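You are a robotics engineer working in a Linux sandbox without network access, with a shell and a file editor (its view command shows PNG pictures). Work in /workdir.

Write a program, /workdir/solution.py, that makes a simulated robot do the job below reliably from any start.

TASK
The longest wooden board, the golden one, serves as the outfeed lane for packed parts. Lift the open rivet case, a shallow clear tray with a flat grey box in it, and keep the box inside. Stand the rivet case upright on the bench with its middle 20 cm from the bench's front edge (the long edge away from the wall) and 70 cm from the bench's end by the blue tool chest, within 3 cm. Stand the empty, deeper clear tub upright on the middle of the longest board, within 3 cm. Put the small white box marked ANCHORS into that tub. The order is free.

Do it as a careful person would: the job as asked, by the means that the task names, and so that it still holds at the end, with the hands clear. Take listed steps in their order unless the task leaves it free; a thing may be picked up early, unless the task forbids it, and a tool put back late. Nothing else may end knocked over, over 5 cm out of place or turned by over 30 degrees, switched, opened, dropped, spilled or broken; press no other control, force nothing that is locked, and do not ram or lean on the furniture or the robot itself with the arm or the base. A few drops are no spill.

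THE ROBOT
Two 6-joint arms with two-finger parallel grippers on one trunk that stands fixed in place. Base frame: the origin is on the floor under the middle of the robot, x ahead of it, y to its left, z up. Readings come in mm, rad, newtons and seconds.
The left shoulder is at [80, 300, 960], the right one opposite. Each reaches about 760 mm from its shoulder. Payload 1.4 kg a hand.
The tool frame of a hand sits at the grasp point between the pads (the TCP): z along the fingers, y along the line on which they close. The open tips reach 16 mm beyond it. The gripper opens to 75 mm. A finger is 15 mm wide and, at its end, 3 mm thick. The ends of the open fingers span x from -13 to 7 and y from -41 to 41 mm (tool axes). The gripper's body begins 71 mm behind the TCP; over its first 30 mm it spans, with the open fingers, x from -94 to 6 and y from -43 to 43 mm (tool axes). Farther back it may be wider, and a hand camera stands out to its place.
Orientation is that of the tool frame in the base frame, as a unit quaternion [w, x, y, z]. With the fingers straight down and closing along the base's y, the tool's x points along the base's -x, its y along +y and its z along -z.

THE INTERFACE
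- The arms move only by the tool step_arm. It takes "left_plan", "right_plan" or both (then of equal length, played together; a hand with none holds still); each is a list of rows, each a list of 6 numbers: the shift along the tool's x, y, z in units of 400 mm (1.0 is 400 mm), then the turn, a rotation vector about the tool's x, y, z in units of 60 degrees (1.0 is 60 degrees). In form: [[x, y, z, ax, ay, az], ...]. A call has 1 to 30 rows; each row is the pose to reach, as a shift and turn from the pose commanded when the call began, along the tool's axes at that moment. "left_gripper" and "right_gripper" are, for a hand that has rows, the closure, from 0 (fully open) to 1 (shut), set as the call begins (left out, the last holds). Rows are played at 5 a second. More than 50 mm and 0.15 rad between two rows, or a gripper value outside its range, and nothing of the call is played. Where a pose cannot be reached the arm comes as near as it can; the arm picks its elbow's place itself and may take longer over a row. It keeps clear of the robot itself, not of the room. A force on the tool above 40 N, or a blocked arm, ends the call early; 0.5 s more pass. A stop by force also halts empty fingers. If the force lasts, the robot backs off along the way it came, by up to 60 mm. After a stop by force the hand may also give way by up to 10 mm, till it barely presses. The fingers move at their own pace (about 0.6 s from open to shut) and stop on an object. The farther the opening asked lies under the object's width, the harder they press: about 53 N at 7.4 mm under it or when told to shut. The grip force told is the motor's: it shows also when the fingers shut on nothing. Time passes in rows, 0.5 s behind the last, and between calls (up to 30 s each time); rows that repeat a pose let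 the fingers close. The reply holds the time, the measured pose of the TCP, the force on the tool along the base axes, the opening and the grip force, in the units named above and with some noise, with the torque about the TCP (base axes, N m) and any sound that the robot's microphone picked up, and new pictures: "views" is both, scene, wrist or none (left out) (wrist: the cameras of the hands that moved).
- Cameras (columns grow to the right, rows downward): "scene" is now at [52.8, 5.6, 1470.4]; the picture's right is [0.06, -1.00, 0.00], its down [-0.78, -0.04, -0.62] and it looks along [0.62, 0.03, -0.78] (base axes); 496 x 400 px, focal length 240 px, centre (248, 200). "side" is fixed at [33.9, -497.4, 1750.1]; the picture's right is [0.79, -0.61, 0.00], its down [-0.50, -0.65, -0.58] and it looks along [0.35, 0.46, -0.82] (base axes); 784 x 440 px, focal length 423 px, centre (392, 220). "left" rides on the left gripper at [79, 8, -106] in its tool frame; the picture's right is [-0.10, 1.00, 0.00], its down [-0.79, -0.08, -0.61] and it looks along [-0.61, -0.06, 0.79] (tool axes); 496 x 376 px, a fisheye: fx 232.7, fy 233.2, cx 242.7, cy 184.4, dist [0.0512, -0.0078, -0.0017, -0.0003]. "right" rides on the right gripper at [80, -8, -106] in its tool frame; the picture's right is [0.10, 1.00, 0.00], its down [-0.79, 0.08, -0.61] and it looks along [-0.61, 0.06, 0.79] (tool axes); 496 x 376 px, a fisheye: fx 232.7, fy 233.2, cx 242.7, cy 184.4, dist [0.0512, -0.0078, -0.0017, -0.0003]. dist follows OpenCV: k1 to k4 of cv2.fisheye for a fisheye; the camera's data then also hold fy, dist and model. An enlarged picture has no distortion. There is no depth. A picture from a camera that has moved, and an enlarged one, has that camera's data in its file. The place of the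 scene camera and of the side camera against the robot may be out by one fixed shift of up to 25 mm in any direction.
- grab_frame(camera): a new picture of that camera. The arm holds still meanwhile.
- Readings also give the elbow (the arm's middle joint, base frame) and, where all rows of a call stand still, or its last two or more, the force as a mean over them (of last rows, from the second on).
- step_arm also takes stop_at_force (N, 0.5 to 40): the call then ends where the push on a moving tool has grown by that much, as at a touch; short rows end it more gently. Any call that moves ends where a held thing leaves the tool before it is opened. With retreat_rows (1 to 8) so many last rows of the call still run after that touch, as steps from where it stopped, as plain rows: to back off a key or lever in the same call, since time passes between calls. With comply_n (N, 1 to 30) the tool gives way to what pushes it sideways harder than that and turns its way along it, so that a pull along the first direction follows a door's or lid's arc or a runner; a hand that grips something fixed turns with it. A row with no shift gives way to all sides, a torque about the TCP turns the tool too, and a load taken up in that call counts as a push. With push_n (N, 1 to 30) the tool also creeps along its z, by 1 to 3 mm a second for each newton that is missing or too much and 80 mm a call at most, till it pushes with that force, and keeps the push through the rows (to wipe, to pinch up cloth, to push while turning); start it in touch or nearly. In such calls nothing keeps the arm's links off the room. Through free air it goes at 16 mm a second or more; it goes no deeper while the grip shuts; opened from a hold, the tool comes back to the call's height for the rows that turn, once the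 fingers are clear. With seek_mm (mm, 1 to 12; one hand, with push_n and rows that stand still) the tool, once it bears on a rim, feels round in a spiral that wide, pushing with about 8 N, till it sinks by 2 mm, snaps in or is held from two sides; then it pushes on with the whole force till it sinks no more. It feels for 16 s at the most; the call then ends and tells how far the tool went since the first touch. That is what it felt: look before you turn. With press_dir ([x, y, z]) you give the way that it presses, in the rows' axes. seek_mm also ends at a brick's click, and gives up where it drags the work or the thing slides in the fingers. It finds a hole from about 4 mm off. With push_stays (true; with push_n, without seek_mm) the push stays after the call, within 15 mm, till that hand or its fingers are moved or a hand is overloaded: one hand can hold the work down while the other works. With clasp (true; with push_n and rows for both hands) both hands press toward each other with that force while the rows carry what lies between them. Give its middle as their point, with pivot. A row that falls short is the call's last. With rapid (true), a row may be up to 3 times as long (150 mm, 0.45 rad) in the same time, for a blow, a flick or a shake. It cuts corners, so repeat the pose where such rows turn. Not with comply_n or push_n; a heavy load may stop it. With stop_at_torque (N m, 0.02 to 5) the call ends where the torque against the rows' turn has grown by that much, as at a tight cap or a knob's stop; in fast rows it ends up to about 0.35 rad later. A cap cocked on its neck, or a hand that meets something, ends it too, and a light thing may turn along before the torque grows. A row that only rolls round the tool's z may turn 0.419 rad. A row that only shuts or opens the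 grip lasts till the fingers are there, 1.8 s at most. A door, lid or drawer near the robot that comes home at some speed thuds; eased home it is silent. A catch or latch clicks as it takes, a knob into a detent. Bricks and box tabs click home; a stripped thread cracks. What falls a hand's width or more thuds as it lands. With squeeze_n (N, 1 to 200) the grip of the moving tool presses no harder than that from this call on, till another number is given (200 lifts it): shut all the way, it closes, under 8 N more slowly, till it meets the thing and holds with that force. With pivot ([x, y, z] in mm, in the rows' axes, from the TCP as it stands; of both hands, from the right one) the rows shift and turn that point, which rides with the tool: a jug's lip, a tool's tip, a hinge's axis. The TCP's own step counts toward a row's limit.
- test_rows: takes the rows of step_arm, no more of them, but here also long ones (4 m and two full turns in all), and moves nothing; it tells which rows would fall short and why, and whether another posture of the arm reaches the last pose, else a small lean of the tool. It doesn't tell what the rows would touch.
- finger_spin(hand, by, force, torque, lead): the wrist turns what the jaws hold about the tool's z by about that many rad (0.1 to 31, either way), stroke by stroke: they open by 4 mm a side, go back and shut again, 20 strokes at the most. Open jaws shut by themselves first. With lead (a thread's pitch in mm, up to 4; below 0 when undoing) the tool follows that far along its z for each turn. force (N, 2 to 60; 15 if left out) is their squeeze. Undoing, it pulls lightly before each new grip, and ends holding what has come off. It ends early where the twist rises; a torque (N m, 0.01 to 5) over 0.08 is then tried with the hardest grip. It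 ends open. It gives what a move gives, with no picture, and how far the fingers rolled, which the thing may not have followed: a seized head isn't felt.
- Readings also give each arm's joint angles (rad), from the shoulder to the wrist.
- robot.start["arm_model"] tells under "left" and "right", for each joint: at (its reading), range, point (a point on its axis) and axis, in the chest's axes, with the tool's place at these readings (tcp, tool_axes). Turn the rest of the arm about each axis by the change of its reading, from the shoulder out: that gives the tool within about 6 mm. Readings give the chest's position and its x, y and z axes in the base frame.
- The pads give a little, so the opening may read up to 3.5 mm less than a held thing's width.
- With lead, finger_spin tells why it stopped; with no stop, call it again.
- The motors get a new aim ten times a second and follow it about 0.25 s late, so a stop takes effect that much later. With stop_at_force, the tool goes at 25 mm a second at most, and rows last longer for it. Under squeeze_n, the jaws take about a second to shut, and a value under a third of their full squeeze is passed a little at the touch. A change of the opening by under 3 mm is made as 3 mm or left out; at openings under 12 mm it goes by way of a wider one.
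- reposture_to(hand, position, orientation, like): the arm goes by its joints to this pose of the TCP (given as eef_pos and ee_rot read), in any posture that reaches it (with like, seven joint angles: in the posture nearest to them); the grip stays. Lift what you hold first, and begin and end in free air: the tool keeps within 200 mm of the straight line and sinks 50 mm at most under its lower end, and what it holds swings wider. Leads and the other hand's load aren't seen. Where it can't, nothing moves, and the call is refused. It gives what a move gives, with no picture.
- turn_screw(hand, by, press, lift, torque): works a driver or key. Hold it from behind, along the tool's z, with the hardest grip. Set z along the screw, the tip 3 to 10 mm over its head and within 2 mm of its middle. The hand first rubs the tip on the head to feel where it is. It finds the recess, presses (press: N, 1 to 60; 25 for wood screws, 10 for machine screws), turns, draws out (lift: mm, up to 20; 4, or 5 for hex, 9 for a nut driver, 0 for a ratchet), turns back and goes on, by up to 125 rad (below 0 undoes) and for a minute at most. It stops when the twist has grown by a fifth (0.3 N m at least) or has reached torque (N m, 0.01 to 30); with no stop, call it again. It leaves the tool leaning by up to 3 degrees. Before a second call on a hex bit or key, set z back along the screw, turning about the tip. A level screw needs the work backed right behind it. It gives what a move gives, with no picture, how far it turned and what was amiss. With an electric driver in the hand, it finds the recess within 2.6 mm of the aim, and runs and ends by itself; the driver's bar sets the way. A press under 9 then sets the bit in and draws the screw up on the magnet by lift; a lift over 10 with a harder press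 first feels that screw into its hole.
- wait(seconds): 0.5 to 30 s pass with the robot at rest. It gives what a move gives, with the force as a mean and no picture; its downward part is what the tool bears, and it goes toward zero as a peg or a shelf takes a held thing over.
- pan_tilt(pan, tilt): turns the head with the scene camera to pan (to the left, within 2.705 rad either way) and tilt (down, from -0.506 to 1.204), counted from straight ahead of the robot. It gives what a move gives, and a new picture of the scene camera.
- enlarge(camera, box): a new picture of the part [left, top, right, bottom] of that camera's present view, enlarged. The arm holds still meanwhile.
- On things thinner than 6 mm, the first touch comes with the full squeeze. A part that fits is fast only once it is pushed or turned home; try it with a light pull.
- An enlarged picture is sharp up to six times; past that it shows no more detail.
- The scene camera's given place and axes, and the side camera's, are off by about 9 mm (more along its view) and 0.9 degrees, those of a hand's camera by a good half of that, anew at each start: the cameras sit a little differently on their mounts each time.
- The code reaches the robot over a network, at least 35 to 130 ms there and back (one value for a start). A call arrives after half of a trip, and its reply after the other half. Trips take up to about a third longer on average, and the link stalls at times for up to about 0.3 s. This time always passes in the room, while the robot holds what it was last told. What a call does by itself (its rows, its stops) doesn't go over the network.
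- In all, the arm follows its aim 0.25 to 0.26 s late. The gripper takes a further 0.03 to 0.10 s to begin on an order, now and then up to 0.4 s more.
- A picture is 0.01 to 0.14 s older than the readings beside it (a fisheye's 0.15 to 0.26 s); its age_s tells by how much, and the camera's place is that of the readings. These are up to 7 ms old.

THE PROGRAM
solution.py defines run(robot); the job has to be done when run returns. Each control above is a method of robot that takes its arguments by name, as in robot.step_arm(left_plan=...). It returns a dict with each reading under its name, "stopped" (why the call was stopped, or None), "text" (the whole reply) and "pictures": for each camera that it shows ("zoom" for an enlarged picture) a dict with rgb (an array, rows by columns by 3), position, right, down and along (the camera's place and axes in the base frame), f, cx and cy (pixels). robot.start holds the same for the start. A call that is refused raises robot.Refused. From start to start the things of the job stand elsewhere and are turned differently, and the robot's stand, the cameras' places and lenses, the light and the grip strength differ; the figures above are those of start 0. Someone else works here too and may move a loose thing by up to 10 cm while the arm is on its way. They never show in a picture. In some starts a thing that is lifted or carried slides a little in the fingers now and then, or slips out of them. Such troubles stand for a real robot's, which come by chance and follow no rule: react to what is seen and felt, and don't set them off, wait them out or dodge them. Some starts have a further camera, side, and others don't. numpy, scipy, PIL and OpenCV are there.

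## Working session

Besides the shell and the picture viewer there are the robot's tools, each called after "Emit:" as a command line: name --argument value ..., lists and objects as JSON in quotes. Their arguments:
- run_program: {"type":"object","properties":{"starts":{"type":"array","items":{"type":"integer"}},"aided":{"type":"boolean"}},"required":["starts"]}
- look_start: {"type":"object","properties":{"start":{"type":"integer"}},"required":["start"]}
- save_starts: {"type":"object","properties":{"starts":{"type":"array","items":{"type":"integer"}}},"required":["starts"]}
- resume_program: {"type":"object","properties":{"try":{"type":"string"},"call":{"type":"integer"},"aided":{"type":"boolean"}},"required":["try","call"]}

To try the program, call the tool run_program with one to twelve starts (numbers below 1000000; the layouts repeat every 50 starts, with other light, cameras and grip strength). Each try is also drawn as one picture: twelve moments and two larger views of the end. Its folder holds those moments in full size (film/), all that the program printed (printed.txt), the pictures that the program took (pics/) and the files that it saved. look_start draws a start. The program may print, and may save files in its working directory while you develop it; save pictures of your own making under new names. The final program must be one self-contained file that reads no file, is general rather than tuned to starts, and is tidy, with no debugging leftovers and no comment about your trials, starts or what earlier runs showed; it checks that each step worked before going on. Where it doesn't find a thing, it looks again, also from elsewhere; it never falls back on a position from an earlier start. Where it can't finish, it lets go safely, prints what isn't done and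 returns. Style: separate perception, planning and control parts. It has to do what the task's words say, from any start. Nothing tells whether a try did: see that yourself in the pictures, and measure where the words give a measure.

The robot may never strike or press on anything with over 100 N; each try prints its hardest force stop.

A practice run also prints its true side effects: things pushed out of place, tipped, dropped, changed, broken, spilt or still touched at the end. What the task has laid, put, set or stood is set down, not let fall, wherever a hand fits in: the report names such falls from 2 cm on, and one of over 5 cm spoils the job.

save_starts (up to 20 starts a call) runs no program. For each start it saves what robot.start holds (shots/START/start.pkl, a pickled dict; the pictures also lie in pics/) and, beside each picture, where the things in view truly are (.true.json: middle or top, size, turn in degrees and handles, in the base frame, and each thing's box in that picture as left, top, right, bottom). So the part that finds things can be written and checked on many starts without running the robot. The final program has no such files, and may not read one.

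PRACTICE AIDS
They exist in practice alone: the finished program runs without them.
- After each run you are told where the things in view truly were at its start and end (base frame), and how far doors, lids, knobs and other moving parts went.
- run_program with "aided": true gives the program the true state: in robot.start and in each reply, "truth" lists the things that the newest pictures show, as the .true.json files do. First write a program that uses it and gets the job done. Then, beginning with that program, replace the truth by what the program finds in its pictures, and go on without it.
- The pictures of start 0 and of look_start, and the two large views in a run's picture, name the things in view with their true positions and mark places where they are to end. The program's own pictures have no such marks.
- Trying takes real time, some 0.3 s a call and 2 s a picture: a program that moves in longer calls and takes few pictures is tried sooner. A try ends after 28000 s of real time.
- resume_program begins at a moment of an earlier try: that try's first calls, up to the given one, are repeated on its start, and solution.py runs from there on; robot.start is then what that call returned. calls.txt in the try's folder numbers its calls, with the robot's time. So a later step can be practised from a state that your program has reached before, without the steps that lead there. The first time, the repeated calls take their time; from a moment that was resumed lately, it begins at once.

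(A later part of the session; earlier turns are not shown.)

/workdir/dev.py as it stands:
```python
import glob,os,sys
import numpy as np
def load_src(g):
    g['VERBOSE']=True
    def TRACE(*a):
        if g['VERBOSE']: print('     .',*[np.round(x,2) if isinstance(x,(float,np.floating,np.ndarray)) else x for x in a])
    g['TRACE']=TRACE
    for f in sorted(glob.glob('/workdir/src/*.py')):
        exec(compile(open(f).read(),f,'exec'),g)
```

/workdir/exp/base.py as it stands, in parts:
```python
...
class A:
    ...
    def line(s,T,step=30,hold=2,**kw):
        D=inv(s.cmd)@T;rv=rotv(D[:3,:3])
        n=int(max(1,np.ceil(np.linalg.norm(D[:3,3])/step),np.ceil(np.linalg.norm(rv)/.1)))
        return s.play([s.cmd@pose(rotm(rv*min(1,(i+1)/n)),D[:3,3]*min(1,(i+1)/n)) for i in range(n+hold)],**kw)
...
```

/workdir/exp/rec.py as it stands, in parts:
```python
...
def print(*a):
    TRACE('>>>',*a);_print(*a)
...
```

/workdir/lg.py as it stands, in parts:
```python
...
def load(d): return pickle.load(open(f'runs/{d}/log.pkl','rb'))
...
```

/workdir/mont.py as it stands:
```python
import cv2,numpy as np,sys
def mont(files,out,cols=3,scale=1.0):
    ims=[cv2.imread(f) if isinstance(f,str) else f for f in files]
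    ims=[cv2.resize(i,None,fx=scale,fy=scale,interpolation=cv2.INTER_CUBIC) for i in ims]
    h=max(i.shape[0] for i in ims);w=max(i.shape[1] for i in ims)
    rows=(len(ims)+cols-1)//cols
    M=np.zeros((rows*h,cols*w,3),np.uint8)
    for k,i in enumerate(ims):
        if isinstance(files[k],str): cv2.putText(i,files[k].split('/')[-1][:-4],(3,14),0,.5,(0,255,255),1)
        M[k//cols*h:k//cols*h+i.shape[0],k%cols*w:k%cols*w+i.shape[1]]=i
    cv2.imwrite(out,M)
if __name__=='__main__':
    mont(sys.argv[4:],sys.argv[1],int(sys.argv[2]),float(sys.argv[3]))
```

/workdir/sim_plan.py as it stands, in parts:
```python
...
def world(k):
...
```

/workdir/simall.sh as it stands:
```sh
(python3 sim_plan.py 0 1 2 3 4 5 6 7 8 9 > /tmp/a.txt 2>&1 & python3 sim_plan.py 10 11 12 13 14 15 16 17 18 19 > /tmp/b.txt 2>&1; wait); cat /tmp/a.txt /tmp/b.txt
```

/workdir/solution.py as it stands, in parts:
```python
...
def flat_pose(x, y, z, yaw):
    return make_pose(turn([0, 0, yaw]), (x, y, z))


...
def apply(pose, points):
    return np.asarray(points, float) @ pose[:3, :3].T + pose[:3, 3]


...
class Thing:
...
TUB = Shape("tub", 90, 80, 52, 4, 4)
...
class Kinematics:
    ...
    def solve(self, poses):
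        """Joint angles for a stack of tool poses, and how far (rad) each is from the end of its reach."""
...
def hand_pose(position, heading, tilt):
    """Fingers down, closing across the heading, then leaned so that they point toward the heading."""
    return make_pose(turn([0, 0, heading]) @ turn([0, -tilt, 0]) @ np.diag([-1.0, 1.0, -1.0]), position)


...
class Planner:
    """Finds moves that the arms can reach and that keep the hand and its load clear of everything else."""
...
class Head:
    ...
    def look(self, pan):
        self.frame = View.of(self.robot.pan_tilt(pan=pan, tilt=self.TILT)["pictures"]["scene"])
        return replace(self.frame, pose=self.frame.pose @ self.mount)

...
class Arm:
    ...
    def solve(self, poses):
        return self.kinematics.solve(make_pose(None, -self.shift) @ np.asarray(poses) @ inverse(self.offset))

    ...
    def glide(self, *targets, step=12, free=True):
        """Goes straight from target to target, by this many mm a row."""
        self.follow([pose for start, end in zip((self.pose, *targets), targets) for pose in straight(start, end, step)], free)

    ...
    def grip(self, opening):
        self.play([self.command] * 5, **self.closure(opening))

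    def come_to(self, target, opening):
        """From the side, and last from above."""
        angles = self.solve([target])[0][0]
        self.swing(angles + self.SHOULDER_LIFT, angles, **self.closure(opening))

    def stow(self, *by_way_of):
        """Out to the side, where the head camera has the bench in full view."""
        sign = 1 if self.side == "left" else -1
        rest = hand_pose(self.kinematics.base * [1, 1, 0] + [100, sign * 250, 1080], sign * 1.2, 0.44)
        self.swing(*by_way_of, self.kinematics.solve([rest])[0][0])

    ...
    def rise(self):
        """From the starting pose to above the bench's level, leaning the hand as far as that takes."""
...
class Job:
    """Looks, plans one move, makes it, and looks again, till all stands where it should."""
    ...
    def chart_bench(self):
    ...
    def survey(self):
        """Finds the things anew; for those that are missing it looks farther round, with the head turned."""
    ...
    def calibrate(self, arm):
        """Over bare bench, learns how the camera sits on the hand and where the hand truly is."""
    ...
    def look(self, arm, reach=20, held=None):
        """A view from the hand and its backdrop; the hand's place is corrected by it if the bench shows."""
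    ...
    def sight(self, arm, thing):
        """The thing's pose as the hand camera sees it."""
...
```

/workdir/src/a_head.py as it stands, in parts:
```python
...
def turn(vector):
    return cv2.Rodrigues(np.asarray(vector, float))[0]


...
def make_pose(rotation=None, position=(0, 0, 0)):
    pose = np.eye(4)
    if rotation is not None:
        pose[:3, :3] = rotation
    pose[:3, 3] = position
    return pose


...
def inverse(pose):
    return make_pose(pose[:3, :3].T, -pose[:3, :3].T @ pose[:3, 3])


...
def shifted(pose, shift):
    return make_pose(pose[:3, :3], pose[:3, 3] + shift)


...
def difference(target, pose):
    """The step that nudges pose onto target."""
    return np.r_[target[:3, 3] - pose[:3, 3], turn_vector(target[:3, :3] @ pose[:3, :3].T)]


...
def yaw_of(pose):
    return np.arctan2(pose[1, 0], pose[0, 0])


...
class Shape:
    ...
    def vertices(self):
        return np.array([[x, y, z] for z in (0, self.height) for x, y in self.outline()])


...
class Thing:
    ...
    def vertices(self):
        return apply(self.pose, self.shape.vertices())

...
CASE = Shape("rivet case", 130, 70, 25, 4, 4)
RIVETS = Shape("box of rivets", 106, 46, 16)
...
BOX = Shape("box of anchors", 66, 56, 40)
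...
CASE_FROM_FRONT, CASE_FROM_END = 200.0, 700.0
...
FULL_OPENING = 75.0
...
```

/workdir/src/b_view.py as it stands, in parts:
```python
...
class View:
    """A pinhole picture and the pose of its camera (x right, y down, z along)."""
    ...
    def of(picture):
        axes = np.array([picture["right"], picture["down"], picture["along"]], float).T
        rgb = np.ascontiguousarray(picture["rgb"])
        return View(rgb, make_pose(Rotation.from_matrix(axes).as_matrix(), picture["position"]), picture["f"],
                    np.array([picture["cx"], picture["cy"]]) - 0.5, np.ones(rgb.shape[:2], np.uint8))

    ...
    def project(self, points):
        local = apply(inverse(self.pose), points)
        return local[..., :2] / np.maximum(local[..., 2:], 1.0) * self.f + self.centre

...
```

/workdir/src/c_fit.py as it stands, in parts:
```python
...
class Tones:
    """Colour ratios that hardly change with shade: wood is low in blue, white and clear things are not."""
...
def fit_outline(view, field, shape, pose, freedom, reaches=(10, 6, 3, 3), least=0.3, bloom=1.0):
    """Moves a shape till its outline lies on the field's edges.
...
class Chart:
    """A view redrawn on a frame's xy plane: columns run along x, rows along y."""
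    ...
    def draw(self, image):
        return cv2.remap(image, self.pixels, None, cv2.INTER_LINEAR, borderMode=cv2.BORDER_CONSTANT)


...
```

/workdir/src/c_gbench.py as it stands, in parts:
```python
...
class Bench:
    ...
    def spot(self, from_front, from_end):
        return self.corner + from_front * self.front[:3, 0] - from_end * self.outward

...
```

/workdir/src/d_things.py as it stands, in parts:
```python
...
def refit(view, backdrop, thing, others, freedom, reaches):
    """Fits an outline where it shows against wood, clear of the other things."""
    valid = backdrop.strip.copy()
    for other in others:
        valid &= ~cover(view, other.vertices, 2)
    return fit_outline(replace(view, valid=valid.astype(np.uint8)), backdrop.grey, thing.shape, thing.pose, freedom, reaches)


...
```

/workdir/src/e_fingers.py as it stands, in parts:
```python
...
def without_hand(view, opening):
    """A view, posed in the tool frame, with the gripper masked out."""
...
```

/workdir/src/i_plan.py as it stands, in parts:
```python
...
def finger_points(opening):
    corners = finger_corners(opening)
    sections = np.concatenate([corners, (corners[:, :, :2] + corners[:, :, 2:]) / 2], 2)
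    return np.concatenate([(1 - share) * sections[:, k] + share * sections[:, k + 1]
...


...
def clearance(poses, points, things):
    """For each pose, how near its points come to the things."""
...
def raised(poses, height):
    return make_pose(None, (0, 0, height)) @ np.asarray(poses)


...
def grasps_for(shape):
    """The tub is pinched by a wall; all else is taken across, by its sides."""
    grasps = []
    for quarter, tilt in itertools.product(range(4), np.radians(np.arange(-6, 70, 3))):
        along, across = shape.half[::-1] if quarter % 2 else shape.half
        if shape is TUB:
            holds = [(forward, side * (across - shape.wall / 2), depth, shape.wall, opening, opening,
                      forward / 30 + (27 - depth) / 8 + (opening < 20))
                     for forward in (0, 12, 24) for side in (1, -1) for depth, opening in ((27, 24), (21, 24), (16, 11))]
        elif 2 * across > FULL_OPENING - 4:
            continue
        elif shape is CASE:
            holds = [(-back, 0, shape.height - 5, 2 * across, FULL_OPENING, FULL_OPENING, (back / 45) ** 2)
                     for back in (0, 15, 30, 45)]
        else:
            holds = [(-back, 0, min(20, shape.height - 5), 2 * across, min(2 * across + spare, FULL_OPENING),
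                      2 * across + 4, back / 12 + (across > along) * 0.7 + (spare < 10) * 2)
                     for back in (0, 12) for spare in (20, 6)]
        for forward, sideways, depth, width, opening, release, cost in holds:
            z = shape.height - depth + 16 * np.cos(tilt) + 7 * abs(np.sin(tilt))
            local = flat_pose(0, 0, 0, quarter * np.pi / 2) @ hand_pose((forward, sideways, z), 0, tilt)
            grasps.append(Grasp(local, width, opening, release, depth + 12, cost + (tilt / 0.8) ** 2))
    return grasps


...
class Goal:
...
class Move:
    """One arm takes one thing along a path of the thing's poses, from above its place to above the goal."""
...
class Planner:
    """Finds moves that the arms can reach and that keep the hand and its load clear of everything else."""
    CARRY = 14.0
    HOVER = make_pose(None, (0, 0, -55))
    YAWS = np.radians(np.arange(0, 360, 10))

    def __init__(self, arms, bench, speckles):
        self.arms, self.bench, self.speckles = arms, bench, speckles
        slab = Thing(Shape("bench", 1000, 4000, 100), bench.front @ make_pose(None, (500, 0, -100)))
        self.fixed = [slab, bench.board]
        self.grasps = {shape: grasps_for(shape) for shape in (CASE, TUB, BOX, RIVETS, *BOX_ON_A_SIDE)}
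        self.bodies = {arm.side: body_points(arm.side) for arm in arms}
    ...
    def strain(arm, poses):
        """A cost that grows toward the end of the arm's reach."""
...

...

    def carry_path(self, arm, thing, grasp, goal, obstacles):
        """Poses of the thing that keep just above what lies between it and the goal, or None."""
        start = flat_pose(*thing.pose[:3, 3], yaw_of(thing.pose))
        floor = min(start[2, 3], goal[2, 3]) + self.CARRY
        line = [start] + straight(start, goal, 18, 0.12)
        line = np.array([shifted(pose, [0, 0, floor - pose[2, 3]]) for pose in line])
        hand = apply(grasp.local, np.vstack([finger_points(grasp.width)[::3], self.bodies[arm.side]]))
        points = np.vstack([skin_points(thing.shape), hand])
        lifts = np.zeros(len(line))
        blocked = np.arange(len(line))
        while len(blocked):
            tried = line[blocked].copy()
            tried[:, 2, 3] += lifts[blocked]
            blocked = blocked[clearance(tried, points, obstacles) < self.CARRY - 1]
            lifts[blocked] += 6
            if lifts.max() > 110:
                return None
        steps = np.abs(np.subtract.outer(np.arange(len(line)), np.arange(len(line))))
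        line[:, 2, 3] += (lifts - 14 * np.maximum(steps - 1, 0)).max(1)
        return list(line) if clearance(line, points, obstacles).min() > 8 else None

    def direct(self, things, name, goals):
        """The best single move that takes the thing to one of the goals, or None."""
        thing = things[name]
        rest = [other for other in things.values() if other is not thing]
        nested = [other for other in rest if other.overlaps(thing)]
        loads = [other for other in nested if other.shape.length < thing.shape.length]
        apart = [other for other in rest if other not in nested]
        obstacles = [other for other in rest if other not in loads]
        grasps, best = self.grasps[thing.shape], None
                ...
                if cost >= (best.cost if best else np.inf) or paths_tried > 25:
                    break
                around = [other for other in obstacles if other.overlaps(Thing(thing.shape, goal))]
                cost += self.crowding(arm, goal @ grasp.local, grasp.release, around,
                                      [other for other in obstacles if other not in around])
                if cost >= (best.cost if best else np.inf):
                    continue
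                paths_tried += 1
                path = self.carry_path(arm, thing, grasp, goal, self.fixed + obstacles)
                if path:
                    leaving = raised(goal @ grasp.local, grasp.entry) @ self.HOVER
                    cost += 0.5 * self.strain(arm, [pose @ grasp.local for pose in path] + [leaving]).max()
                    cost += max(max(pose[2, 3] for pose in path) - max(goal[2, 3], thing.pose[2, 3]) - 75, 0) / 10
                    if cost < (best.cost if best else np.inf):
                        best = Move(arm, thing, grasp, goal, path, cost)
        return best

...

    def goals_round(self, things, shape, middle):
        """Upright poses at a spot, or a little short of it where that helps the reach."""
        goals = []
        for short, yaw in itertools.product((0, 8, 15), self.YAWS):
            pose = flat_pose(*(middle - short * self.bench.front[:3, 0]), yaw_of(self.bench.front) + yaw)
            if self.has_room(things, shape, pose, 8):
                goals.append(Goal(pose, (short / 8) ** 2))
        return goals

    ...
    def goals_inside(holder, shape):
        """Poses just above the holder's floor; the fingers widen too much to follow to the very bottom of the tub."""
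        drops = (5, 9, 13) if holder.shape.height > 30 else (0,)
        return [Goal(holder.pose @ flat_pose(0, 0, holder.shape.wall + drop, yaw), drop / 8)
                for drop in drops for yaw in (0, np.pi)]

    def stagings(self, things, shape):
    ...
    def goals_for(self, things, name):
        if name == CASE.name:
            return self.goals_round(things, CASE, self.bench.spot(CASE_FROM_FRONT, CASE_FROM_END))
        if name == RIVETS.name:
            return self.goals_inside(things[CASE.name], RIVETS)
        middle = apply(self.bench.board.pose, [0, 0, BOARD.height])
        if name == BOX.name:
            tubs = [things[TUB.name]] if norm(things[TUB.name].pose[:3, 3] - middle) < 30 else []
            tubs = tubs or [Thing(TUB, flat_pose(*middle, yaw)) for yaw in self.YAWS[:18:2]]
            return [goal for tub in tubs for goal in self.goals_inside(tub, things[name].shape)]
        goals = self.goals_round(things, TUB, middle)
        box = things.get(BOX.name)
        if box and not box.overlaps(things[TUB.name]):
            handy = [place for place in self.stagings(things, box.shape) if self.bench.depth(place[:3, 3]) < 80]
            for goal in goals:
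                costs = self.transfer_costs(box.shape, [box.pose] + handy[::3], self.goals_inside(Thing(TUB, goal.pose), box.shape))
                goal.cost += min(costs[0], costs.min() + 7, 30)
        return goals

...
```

```bash
cd /workdir && cat build.sh && cat > exp/e_thick.py <<'EOF'

def _exp(self):
    for arm in self.arms:
        arm.rise(); arm.stow()
    self.chart_bench(); self.survey()
    arm=self.arms[1]
    self.calibrate(arm)
    tub=self.things[TUB.name]
    tilt=np.radians(40)
    def hand(pose,q,D):
        z=TUB.height-D+16*np.cos(tilt)+7*np.sin(tilt)
        return pose@flat_pose(0,0,0,q*np.pi/2)@hand_pose((5,0,z),0,tilt)
    q=max(range(4),key=lambda q: arm.solve([hand(tub.pose,q,-15),hand(tub.pose,q,30)])[1].min()+(0.02 if q%2==0 else 0))
    arm.come_to(hand(tub.pose,q,-15)@Planner.HOVER,40)
    pose=self.sight(arm,tub)
    arm.glide(hand(pose,q,-15))
    pose=self.sight(arm,Thing(TUB,pose))
    inner=72 if q%2==0 else 82
    for D in (5,10,15,20,25,30,35):
        arm.glide(hand(pose,q,D),step=4)
        arm.grip(75)
        self.look(arm)
        low=apply(arm.pose,[7,0,16])[2]
        d=tub.pose[2,3]+52-low; t=np.arccos(-arm.pose[2,2])
        print('inner',inner,'depth %.1f along %.1f open %.1f thick %.1f force %.1f'%(d,d/np.cos(t),arm.opening,(inner-arm.opening)/2,arm.reply['right_grasp_force']))
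        arm.grip(40)
    arm.glide(hand(pose,q,-25),step=6)
Job.run=_exp
EOF
cat src/*.py exp/e_thick.py exp/rec.py > solution.py
```

```text
cat src/*.py exp/rec.py > solution.py && python3 -c "import ast;ast.parse(open('solution.py').read())" && wc -l solution.py
```

Emit:
run_program --starts '[15]' --aided true

```text
start 15: the program ran to its end; ended at 120 s after 54 calls; force stops 0; side effects: none; picture: runs/006_start15/film.png
truly, at the start (base frame, mm): rivet case middle [590.0, -140.0, 950.0], turned -90.0 degrees; bench wing top top [870.0, 130.0, 920.0], turned -90.0 degrees; wall anchor tub middle [446.0, -227.0, 946.0], turned -155.0 degrees; oak sign board middle [590.0, -180.0, 929.0], turned -90.0 degrees; box of anchors middle [421.0, 24.0, 940.0], turned 81.0 degrees; box of rivets middle [590.0, -140.0, 950.0], turned -90.0 degrees; sponge middle [725.0, 365.0, 936.0]; sanding block middle [735.0, 255.0, 935.0], turned -18.0 degrees; rubber stamp middle [700.0, 475.0, 959.0], turned -78.0 degrees
truly, at the end (base frame, mm): rivet case middle [590.0, -140.0, 950.0], turned -90.0 degrees; bench wing top top [870.0, 130.0, 920.0], turned -90.0 degrees; wall anchor tub middle [447.0, -226.0, 946.0], turned -155.0 degrees; oak sign board middle [590.0, -180.0, 929.0], turned -90.0 degrees; box of anchors middle [421.0, 24.0, 940.0], turned 81.0 degrees; box of rivets middle [590.0, -140.0, 950.0], turned -90.0 degrees; pine blank middle [750.0, -270.0, 929.0], turned -87.0 degrees; cherry blank middle [762.0, -85.0, 929.0], turned -99.0 degrees; walnut blank middle [740.0, 95.0, 929.0], turned -84.0 degrees
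inner 72 depth 4.2 along 5.4 open 67.6 thick 2.2 force 0.1
inner 72 depth 11.1 along 14.6 open 64.6 thick 3.7 force 0.1
inner 72 depth 17.1 along 22.3 open 61.9 thick 5.1 force 0.0
inner 72 depth 19.3 along 25.2 open 60.4 thick 5.8 force 0.1
inner 72 depth 25.5 along 33.2 open 55.5 thick 8.2 force 0.0
inner 72 depth 29.2 along 38.1 open 51.7 thick 10.1 force 0.0
inner 72 depth 35.2 along 46.0 open 46.0 thick 13.0 force 0.0
Not in place: rivet case, tub, box of anchors.
```

```bash
cd /workdir && rm -rf old/src2 && cp -r src old/src2 && python3 - <<'EOF'
import re
p='src/i_plan.py';s=open(p).read()
s=s.replace('''            holds = [(-back, 0, min(20, shape.height - 5), 2 * across, min(2 * across + spare, FULL_OPENING),
                      2 * across + 4, back / 12 + (across > along) * 0.7 + (spare < 10) * 2)
                     for back in (0, 12) for spare in (20, 6)]''','''            holds = [(-back, 0, min(17, shape.height - 5), 2 * across, min(2 * across + spare, FULL_OPENING),
                      2 * across + 3, back / 12 + (across > along) * 0.7 + (spare < 10) * 2)
                     for back in (0, 10, 18) for spare in (20, 6)]''')
s=s.replace('''    def carry_path(self, arm, thing, grasp, goal, obstacles):
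        """Poses of the thing that keep just above what lies between it and the goal, or None."""''','''    def carry_path(self, arm, thing, grasp, goal, obstacles):
        """Poses of the thing that keep low but clear what lies between it and the goal, and the cost of that way.

        Where the reach allows, there is room to spare over obstacles, in case the thing slides in the fingers."""''')
s=s.replace('''            if lifts.max() > 110:
                return None
        steps = np.abs(np.subtract.outer(np.arange(len(line)), np.arange(len(line))))
        line[:, 2, 3] += (lifts - 14 * np.maximum(steps - 1, 0)).max(1)
        return list(line) if clearance(line, points, obstacles).min() > 8 else None
''','''            if lifts.max() > 110:
                return None, np.inf
        steps = np.abs(np.subtract.outer(np.arange(len(line)), np.arange(len(line))))
        climbs = floor + lifts > start[2, 3] + self.CARRY + 6
        options = []
        for spare in (12, 6, 0):
            path = line.copy()
            path[:, 2, 3] += (lifts + spare * climbs - 14 * np.maximum(steps - 1, 0)).max(1)
            rise = path[:, 2, 3].max() - max(goal[2, 3], start[2, 3])
            cost = 0.5 * self.strain(arm, path @ grasp.local).max() + (12 - spare) / 4 + max(rise - 85, 0) / 10
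            options.append((list(path), cost))
        path, cost = min(options, key=lambda option: option[1])
        return path, cost if clearance(path, points, obstacles).min() > 8 else np.inf
''')
s=s.replace('''                path = self.carry_path(arm, thing, grasp, goal, self.fixed + obstacles)
                if path:
                    leaving = raised(goal @ grasp.local, grasp.entry) @ self.HOVER
                    cost += 0.5 * self.strain(arm, [pose @ grasp.local for pose in path] + [leaving]).max()
                    cost += max(max(pose[2, 3] for pose in path) - max(goal[2, 3], thing.pose[2, 3]) - 75, 0) / 10
                    if cost < (best.cost if best else np.inf):
                        best = Move(arm, thing, grasp, goal, path, cost)
''','''                path, way = self.carry_path(arm, thing, grasp, goal, self.fixed + obstacles)
                cost += way + 0.5 * self.strain(arm, raised(goal @ grasp.local, grasp.entry) @ self.HOVER)
                if cost < (best.cost if best else np.inf):
                    best = Move(arm, thing, grasp, goal, path, cost)
''')
open(p,'w').write(s)
EOF
grep -n "drops\|short\|45" src/i_plan.py
```

```text
82:            holds = [(-back, 0, shape.height - 5, 2 * across, FULL_OPENING, FULL_OPENING, (back / 45) ** 2)
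83:                     for back in (0, 15, 30, 45)]
143:            cost[roomy] = np.maximum(self.strain(arm, hands[roomy]), self.strain(arm, raised(hands[roomy], 45)))
252:        """Upright poses at a spot, or a little short of it where that helps the reach."""
254:        for short, yaw in itertools.product((0, 8, 15), self.YAWS):
255:            pose = flat_pose(*(middle - short * self.bench.front[:3, 0]), yaw_of(self.bench.front) + yaw)
257:                goals.append(Goal(pose, (short / 8) ** 2))
263:        drops = (5, 9, 13) if holder.shape.height > 30 else (0,)
265:                for drop in drops for yaw in (0, np.pi)]
306:            options = [option for option in options if norm(difference(option.pose, first.goal)[:3]) > 45]
```

```bash
cd /workdir && python3 - <<'EOF'
p='src/i_plan.py';s=open(p).read()
s=s.replace('''        """Poses just above the holder's floor; the fingers widen too much to follow to the very bottom of the tub."""
        drops = (5, 9, 13) if holder.shape.height > 30 else (0,)
        return [Goal(holder.pose @ flat_pose(0, 0, holder.shape.wall + drop, yaw), drop / 8)
                for drop in drops for yaw in (0, np.pi)]
''','''        """Poses on the holder's floor or, since the fingers widen too much to follow that deep, just above the tub's."""
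        z = holder.shape.wall + (Planner.MOST_DROP if holder.shape is TUB else 0)
        return [Goal(holder.pose @ flat_pose(0, 0, z, yaw)) for yaw in (0, np.pi)]

    def release_pose(self, arm, holder, goal, local, opening):
        """The hand's pose for letting go in a holder: as deep as leaves the fingers room to open."""
        floor = holder.pose[2, 3] + holder.shape.wall
        hands = np.array([raised(goal @ local, floor + drop - goal[2, 3]) for drop in np.arange(self.MOST_DROP + 1)])
        roomy = clearance(hands, finger_points(opening), [holder]) > 1.5
        roomy &= clearance(hands, self.bodies[arm.side], self.fixed + [holder]) > 10
        return hands[np.argmax(roomy) if roomy.any() else -1]
''')
s=s.replace('''    CARRY = 14.0
''','''    CARRY, MOST_DROP = 14.0, 15.0
''')
s=s.replace('''    def goals_round(self, things, shape, middle):''','''    def goals_round(self, things, shape, middle, shortfalls):''')
s=s.replace("itertools.product((0, 8, 15), self.YAWS)","itertools.product(shortfalls, self.YAWS)")
s=s.replace("self.bench.spot(CASE_FROM_FRONT, CASE_FROM_END))\n        if name == RIVETS","self.bench.spot(CASE_FROM_FRONT, CASE_FROM_END), (0, 7, 14))\n        if name == RIVETS")
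s=s.replace("goals = self.goals_round(things, TUB, middle)","goals = self.goals_round(things, TUB, middle, (0, 7, 14, 20))")
open(p,'w').write(s)
EOF
cat >> sim_plan.py <<'EOF'
EOF
cat > lay.py <<'EOF'
from sim_plan import *
for k in range(20):
    r,bx,by,th=world(k)
    print(k,round(bx),round(by),*[np.r_[th[s.name].pose[:2,3]-[bx,by],np.degrees(yaw_of(th[s.name].pose))] for s in (CASE,TUB,BOX)])
EOF
python3 lay.py; export OMP_NUM_THREADS=1; time bash simall.sh
```

```text
0 540 -30 [ 0. 40.  0.] [-134. -103.  -94.] [-149.  223.  -55.]
1 590 -130 [ 0. 40.  0.] [-161.  -44.  -80.] [-168.  169.   68.]
2 590 -130 [ 0. 40.  0.] [-150.   13.  -14.] [-139.  210.  -24.]
3 640 -130 [ 0. 40.  0.] [-140.    2.  122.] [-151.  130. -141.]
4 590 -130 [ 0. 40.  0.] [-142.   -7. -107.] [-153.  159.  -12.]
5 690 -80 [ 0. 40.  0.] [-150.  -26.  124.] [-144.  133. -160.]
6 590 -180 [ 0. 40.  0.] [-154. -144.   -8.] [-138.  169.  -81.]
7 590 -80 [ 0. 40.  0.] [-161.  -58. -151.] [-167.  124.  126.]
8 590 -180 [ 0. 40.  0.] [-161. -112.   34.] [-140.   34.    8.]
9 590 -130 [ 0. 40.  0.] [-161.   76.  167.] [-127.  228. -134.]
10 590 -80 [ 0. 40.  0.] [-130.   -5.  -90.] [-155.  212.   98.]
11 640 -180 [ 0. 40.  0.] [-158. -126. -148.] [-165.  114. -112.]
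12 640 -130 [ 0. 40.  0.] [-156.  -84.  -24.] [-144.  232.  174.]
13 590 -130 [ 0. 40.  0.] [-168. -126.   85.] [-169.  212. -134.]
14 590 -80 [ 0. 40.  0.] [-161. -135.   -5.] [-131.  159. -152.]
15 590 -180 [ 0. 40.  0.] [-144.  -47. -155.] [-169.  204.   81.]
16 640 -180 [ 0. 40.  0.] [-156.   28.  110.] [-173.  221.  -73.]
17 590 -180 [ 0. 40.  0.] [-153.  -63.   96.] [-153.  189.  -99.]
18 590 -130 [ 0. 40.  0.] [-143. -112.   48.] [-139.  222.  -96.]
19 590 -180 [ 0. 40.  0.] [-140.  -72.  118.] [-155.  131. -174.]
0 (540, -30) riv l t42 w70 c1.2 [ -5. 240.] | tub r t42 w4 c2.5 [0. 0.] | box l t51 w56 c1.9 [0. 0.] 5s
1 (590, -130) riv r t48 w70 c8.8 [-12. 240.] | tub r t42 w4 c3.0 [0. 0.] | box r t60 w66 c3.3 [0. 0.] 3s
2 (590, -130) tub r t24 w4 c13.3 [-101. -220.] | riv r t48 w70 c9.3 [ -5. 240.] | tub r t42 w4 c2.7 [0. 0.] | box r t51 w66 c2.4 [0. 0.] 11s
3 (640, -130) tub r t27 w4 c11.4 [-101. -220.] | riv r t51 w70 c7.4 [-101.  260.] | riv l t45 w70 c1.5 [ -5. 240.] | tub r t51 w4 c3.5 [0. 0.] | box r t57 w56 c2.5 [ 0. -0.] 8s
4 (590, -130) tub r t21 w4 c11.9 [-101. -220.] | riv r t48 w70 c8.5 [-12. 240.] | tub r t51 w4 c2.5 [0. 0.] | box r t51 w56 c1.9 [0. 0.] 11s
5 (690, -80) box r t51 w56 c25.4 [-135. -140.] | tub r t45 w4 c22.1 [-101. -260.] | riv r t57 w70 c15.4 [-101.  220.] | riv l t45 w70 c2.9 [ -5. 240.] | tub r t63 w4 c7.9 [-7.  0.] | box r t66 w56 c4.0 [-7.  0.] 13s
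6 (590, -180) riv r t45 w70 c3.8 [ -5. 240.] | tub r t42 w4 c2.0 [0. 0.] | box r t51 w56 c2.4 [0. 0.] 3s
7 (590, -80) riv l t54 w70 c7.3 [-101.  420.] | riv l t36 w70 c0.7 [ -5. 240.] | tub r t51 w4 c3.9 [0. 0.] | box l t66 w56 c4.1 [ 0. -0.] 4s
8 (590, -180) riv r t45 w70 c5.1 [ -5. 240.] | tub r t39 w4 c1.8 [0. 0.] | box r t48 w56 c1.5 [0. 0.] 3s
9 (590, -130) box l t24 w66 c12.9 [-135.  340.] | riv r t36 w70 c9.5 [-101.  220.] | riv l t39 w70 c1.0 [ -5. 240.] | tub r t42 w4 c2.7 [0. 0.] | box r t60 w56 c2.6 [0. 0.] 9s
10 (590, -80) tub r t24 w4 c10.6 [-135. -140.] | riv l t51 w70 c7.0 [-101.  420.] | riv l t33 w70 c0.7 [ -5. 240.] | tub r t45 w4 c3.1 [0. 0.] | box r t51 w66 c2.3 [0. 0.] 12s
11 (640, -180) riv r t51 w70 c6.7 [-101.  260.] | riv l t45 w70 c2.1 [ -5. 240.] | tub r t51 w4 c3.0 [0. 0.] | box r t54 w56 c3.6 [ 0. -0.] 4s
12 (640, -130) box l t33 w56 c9.8 [-135.  340.] | riv r t51 w70 c6.1 [-101.  220.] | riv l t45 w70 c1.6 [ -5. 240.] | tub r t54 w4 c4.1 [0. 0.] | box r t63 w56 c3.7 [0. 0.] 6s
13 (590, -130) riv r t48 w70 c7.0 [-12. 240.] | tub r t48 w4 c2.9 [0. 0.] | box r t57 w56 c2.3 [0. 0.] 3s
14 (590, -80) riv l t51 w70 c7.0 [-101.  340.] | riv l t36 w70 c0.7 [ -5. 240.] | tub r t48 w4 c2.5 [0. 0.] | box r t51 w56 c1.7 [ 0. -0.] 4s
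15 (590, -180) riv r t45 w70 c2.6 [ -5. 240.] | tub r t39 w4 c1.8 [0. 0.] | box r t48 w56 c1.7 [0. 0.] 3s
16 (640, -180) box l t33 w56 c12.7 [-135.  340.] | riv r t48 w70 c9.3 [-101.  220.] | riv l t45 w70 c2.2 [ -5. 240.] | tub r t51 w4 c3.7 [0. 0.] | box r t60 w66 c3.0 [0. 0.] 10s
17 (590, -180) riv r t45 w70 c3.2 [ -5. 240.] | tub r t39 w4 c2.5 [0. 0.] | box r t45 w66 c2.1 [0. 0.] 3s
18 (590, -130) riv r t48 w70 c9.0 [ -5. 240.] | tub r t42 w4 c2.0 [0. 0.] | box r t51 w56 c1.8 [0. 0.] 4s
19 (590, -180) riv r t45 w70 c5.2 [-12. 240.] | tub r t39 w4 c2.4 [0. 0.] | box r t48 w66 c2.6 [ 0. -0.] 4s
real	1m12.469s
user	2m6.670s
sys	0m1.401s
```

```bash
cd /workdir && cat > t17.py <<'EOF'
import dev,lg,sys
from mont import mont
dev.load_src(globals())
np.set_printoptions(precision=1,suppress=True,linewidth=250,sign=' ')
ims=[]
for run in ('005_start0','005_start15'):
    L=lg.load(run);n=0;pic=None
    for e in L[1:]:
        if not e[0].startswith('note'):
            n+=1
            if e[0]=='enlarge': pic=e[2]['pictures']['zoom']
            continue
        if e[0]=='note:look': lk=e[1]
        if e[0]=='note:inhand' and e[1]['name']==BOX.name:
            v=without_hand(replace(View.of(pic),pose=lk['mount']),lk['opening'])
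            t=Tones.of(v,0.7);field=t.light+t.blue
            down=inverse(lk['hand'])[:3,:3]@[0,0,-1]
            fits=[fit_outline(v,field,BOX,shifted(e[1]['prior'],down*s),[4,2,4,0.01,0.04,0.01],(12,7,4,3),0.15) for s in (0,10,20)]
            for f in fits: print(run,n,'%.2f %.2f'%(f.support,f.seen),difference(f.pose,e[1]['prior'])*[1,1,1,57,57,57])
            f=max(fits,key=lambda f:f.support)
            im=np.ascontiguousarray(v.rgb[...,::-1]).copy()
            cv2.polylines(im,[cv2.convexHull(np.rint(v.project(apply(f.pose,BOX.vertices()))).astype(np.int32))],True,(0,0,255),1)
            ims.append(im[150:450,100:400])
mont(ims,'view/pm.png',3,1.3)
EOF
python3 t17.py
```

```text
005_start0 103 0.95 0.77 [-0.7  0.1  0.2 -0.1  0.4  0. ]
005_start0 103 0.00 0.81 [ 1.1 -0.1 17.6 -0.  -0.9  0.1]
005_start0 103 0.22 0.90 [18.2  0.1 17.  -0.   0.1  0. ]
005_start0 106 0.37 0.71 [-4.   0.2 -1.9 -0.   2.2  3.6]
005_start0 106 0.24 0.87 [ 0.2  0.4 25.5 -0.   0.6  1.3]
005_start0 106 0.22 0.86 [-0.8  0.6 27.8 -0.   0.5  1.3]
005_start0 207 0.83 0.73 [-0.2  0.2  0.  -0.   0.2  0.1]
005_start0 207 0.58 0.78 [ 3.5  0.2  4.  -0.1 -0.1  0.1]
005_start0 207 0.31 0.87 [15.   0.3  9.7 -0.1  5.9  0.1]
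005_start0 210 0.80 0.76 [-1.4 -0.2  3.4  0.1 -3.9  0.3]
005_start0 210 0.80 0.82 [ 7.  -0.1  4.8 -0.  -1.5 -0.3]
005_start0 210 0.16 1.00 [ -2.5   2.4  67.3   0.1 -11.7  -0. ]
005_start15 103 0.80 0.81 [ 0.1  0.2  0.7  0.1  0.4 -0.1]
005_start15 103 0.58 0.86 [ 8.   0.1  8.6  0.2  0.3 -0.1]
005_start15 103 0.58 0.85 [ 8.   0.2  9.3  0.2 -0.1 -0.1]
005_start15 107 0.22 0.74 [-23.1  -7.6  30.   -0.1   0.1   0. ]
005_start15 107 0.76 0.86 [ 8.  -0.   7.4 -0.1  0.9 -0.3]
005_start15 107 0.75 0.86 [ 7.8  0.   8.2 -0.1  1.2 -0.3]
```

View /workdir/view/pm.png

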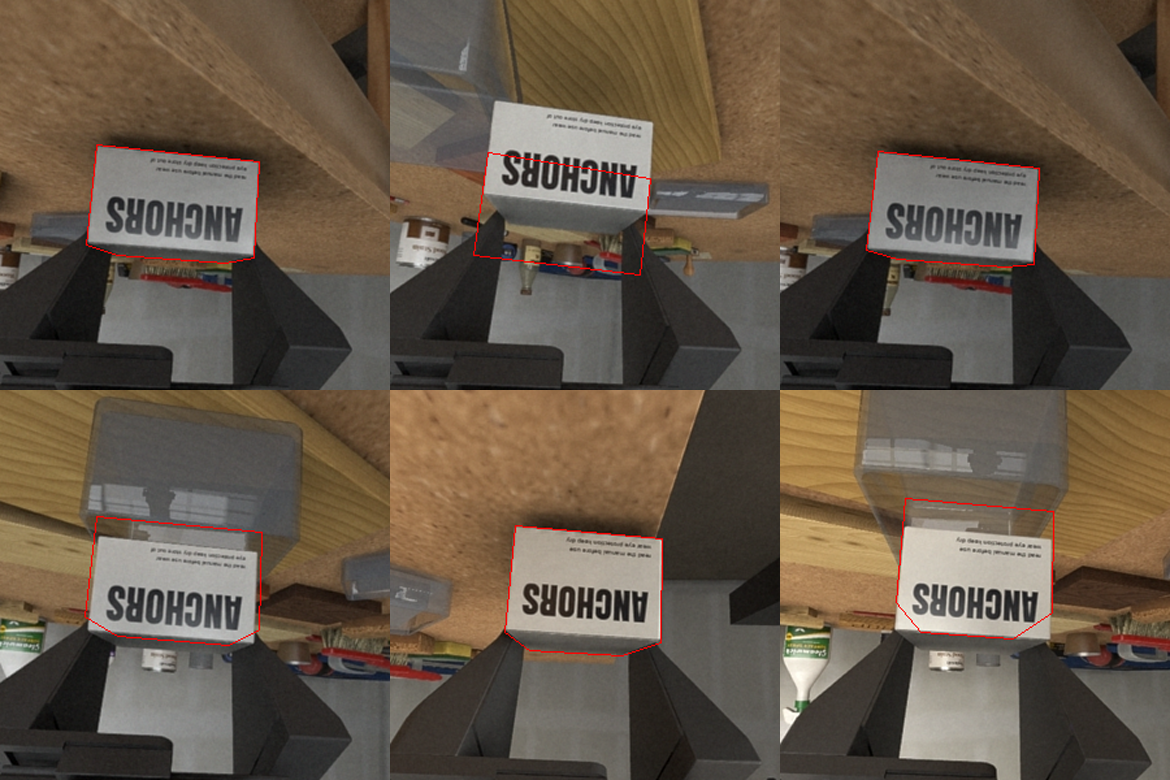

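```bash
cd /workdir && cat >> src/d_things.py <<'EOF'


def find_in_hand(view, backdrop, thing, others, down):
    """The pose of a held thing by its outline; it may have slid down between the fingers."""
    fits = [refit(view, backdrop, Thing(thing.shape, shifted(thing.pose, slide * down)), others,
                  [4, 2, 4, 0.01, 0.06, 0.01], (16, 10, 5, 3, 3)) for slide in (0, 8, 16)]
    TRACE('outline', *[np.array([fit.support, fit.seen]) for fit in fits])
    best = max(fits, key=lambda fit: fit.support + 0.1 * (fit is fits[0]))
    return best.pose if best.support > 0.5 else None


def follow_print(first, view, thing):
    """The pose of a held box, from how far the print on its near face has moved since the first view."""
    eye = apply(inverse(thing.pose), first.pose[:3, 3])[:2] / thing.shape.half
    axis = int(np.argmax(np.abs(eye)))
    normal = np.eye(3)[axis] * np.sign(eye[axis])
    face = thing.pose @ make_pose(np.array([np.cross([0, 0, 1], normal), [0, 0, 1], normal]).T,
                                  normal * thing.shape.half[axis] + [0, 0, thing.shape.height / 2])
    half, cell = np.array([thing.shape.half[1 - axis], thing.shape.height / 2]) - 3, 0.5
    before, after = (Tones.of(each).light for each in (first, view))
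    label = Chart(first, face, -half, half, cell).draw(before)
    spare = np.array([3, 26])

    def match(pitch, depth):
        frame = face @ make_pose(turn([pitch, 0, 0]), (0, 0, depth))
        window = Chart(view, frame, -half - spare, half + spare, cell).draw(after)
        _, score, _, corner = cv2.minMaxLoc(cv2.matchTemplate(window, label, cv2.TM_CCOEFF_NORMED))
        return score, pitch, depth, frame @ make_pose(None, (*(np.array(corner) * cell - spare), 0))

    best = max(itertools.starmap(match, itertools.product(np.arange(-0.3, 0.31, 0.1), np.arange(-18, 19, 3))),
               key=lambda found: found[0])
    best = max(itertools.starmap(match, itertools.product(best[1] + np.arange(-0.06, 0.061, 0.02),
                                                          best[2] + np.arange(-2, 2.1, 0.5))), key=lambda found: found[0])
    TRACE('print', *best[:3])
    return best[3] @ inverse(face) @ thing.pose if best[0] > 0.6 else None
EOF
cat > t17.py <<'EOF'
import dev,lg,sys,time
from mont import mont
dev.load_src(globals())
np.set_printoptions(precision=1,suppress=True,linewidth=250,sign=' ')
ims=[]
for run in ('005_start0','005_start15'):
    L=lg.load(run);n=0;pic=None
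    for e in L[1:]:
        if not e[0].startswith('note'):
            n+=1
            if e[0]=='enlarge': pic=e[2]['pictures']['zoom']
            continue
        if e[0]=='note:look': lk=e[1]
        if e[0]=='note:grip': first=None
        if e[0]=='note:inhand' and e[1]['name']==BOX.name:
            v=without_hand(replace(View.of(pic),pose=lk['mount']),lk['opening'])
            if first is None: first=v;p0=e[1]['pose'];continue
            t0=time.time();p=follow_print(first,v,Thing(BOX,p0))
            d=difference(p,p0);R=lk['hand'][:3,:3]
            print(run,n,R@d[:3],np.degrees(d[3:]),time.time()-t0)
            im=np.ascontiguousarray(v.rgb[...,::-1]).copy()
            cv2.polylines(im,[cv2.convexHull(np.rint(v.project(apply(p,BOX.vertices()))).astype(np.int32))],True,(0,0,255),1)
            ims.append(im[150:450,100:400])
mont(ims,'view/pm.png',3,1.3)
EOF
python3 t17.py
```

```text
     . print 0.91 0.0 0.0
005_start0 106 [ -1.   -0.2 -18. ] [ 0. -0.  0.] 0.23920869827270508
     . print 0.93 0.02 0.0
005_start0 210 [ 0.4  0.1 -2.4] [ 0.  -1.1  0. ] 0.2416856288909912
     . print 0.97 0.0 0.0
005_start15 107 [-0. -0.  0.] [ 0.  0. -0.] 0.22505950927734375
```

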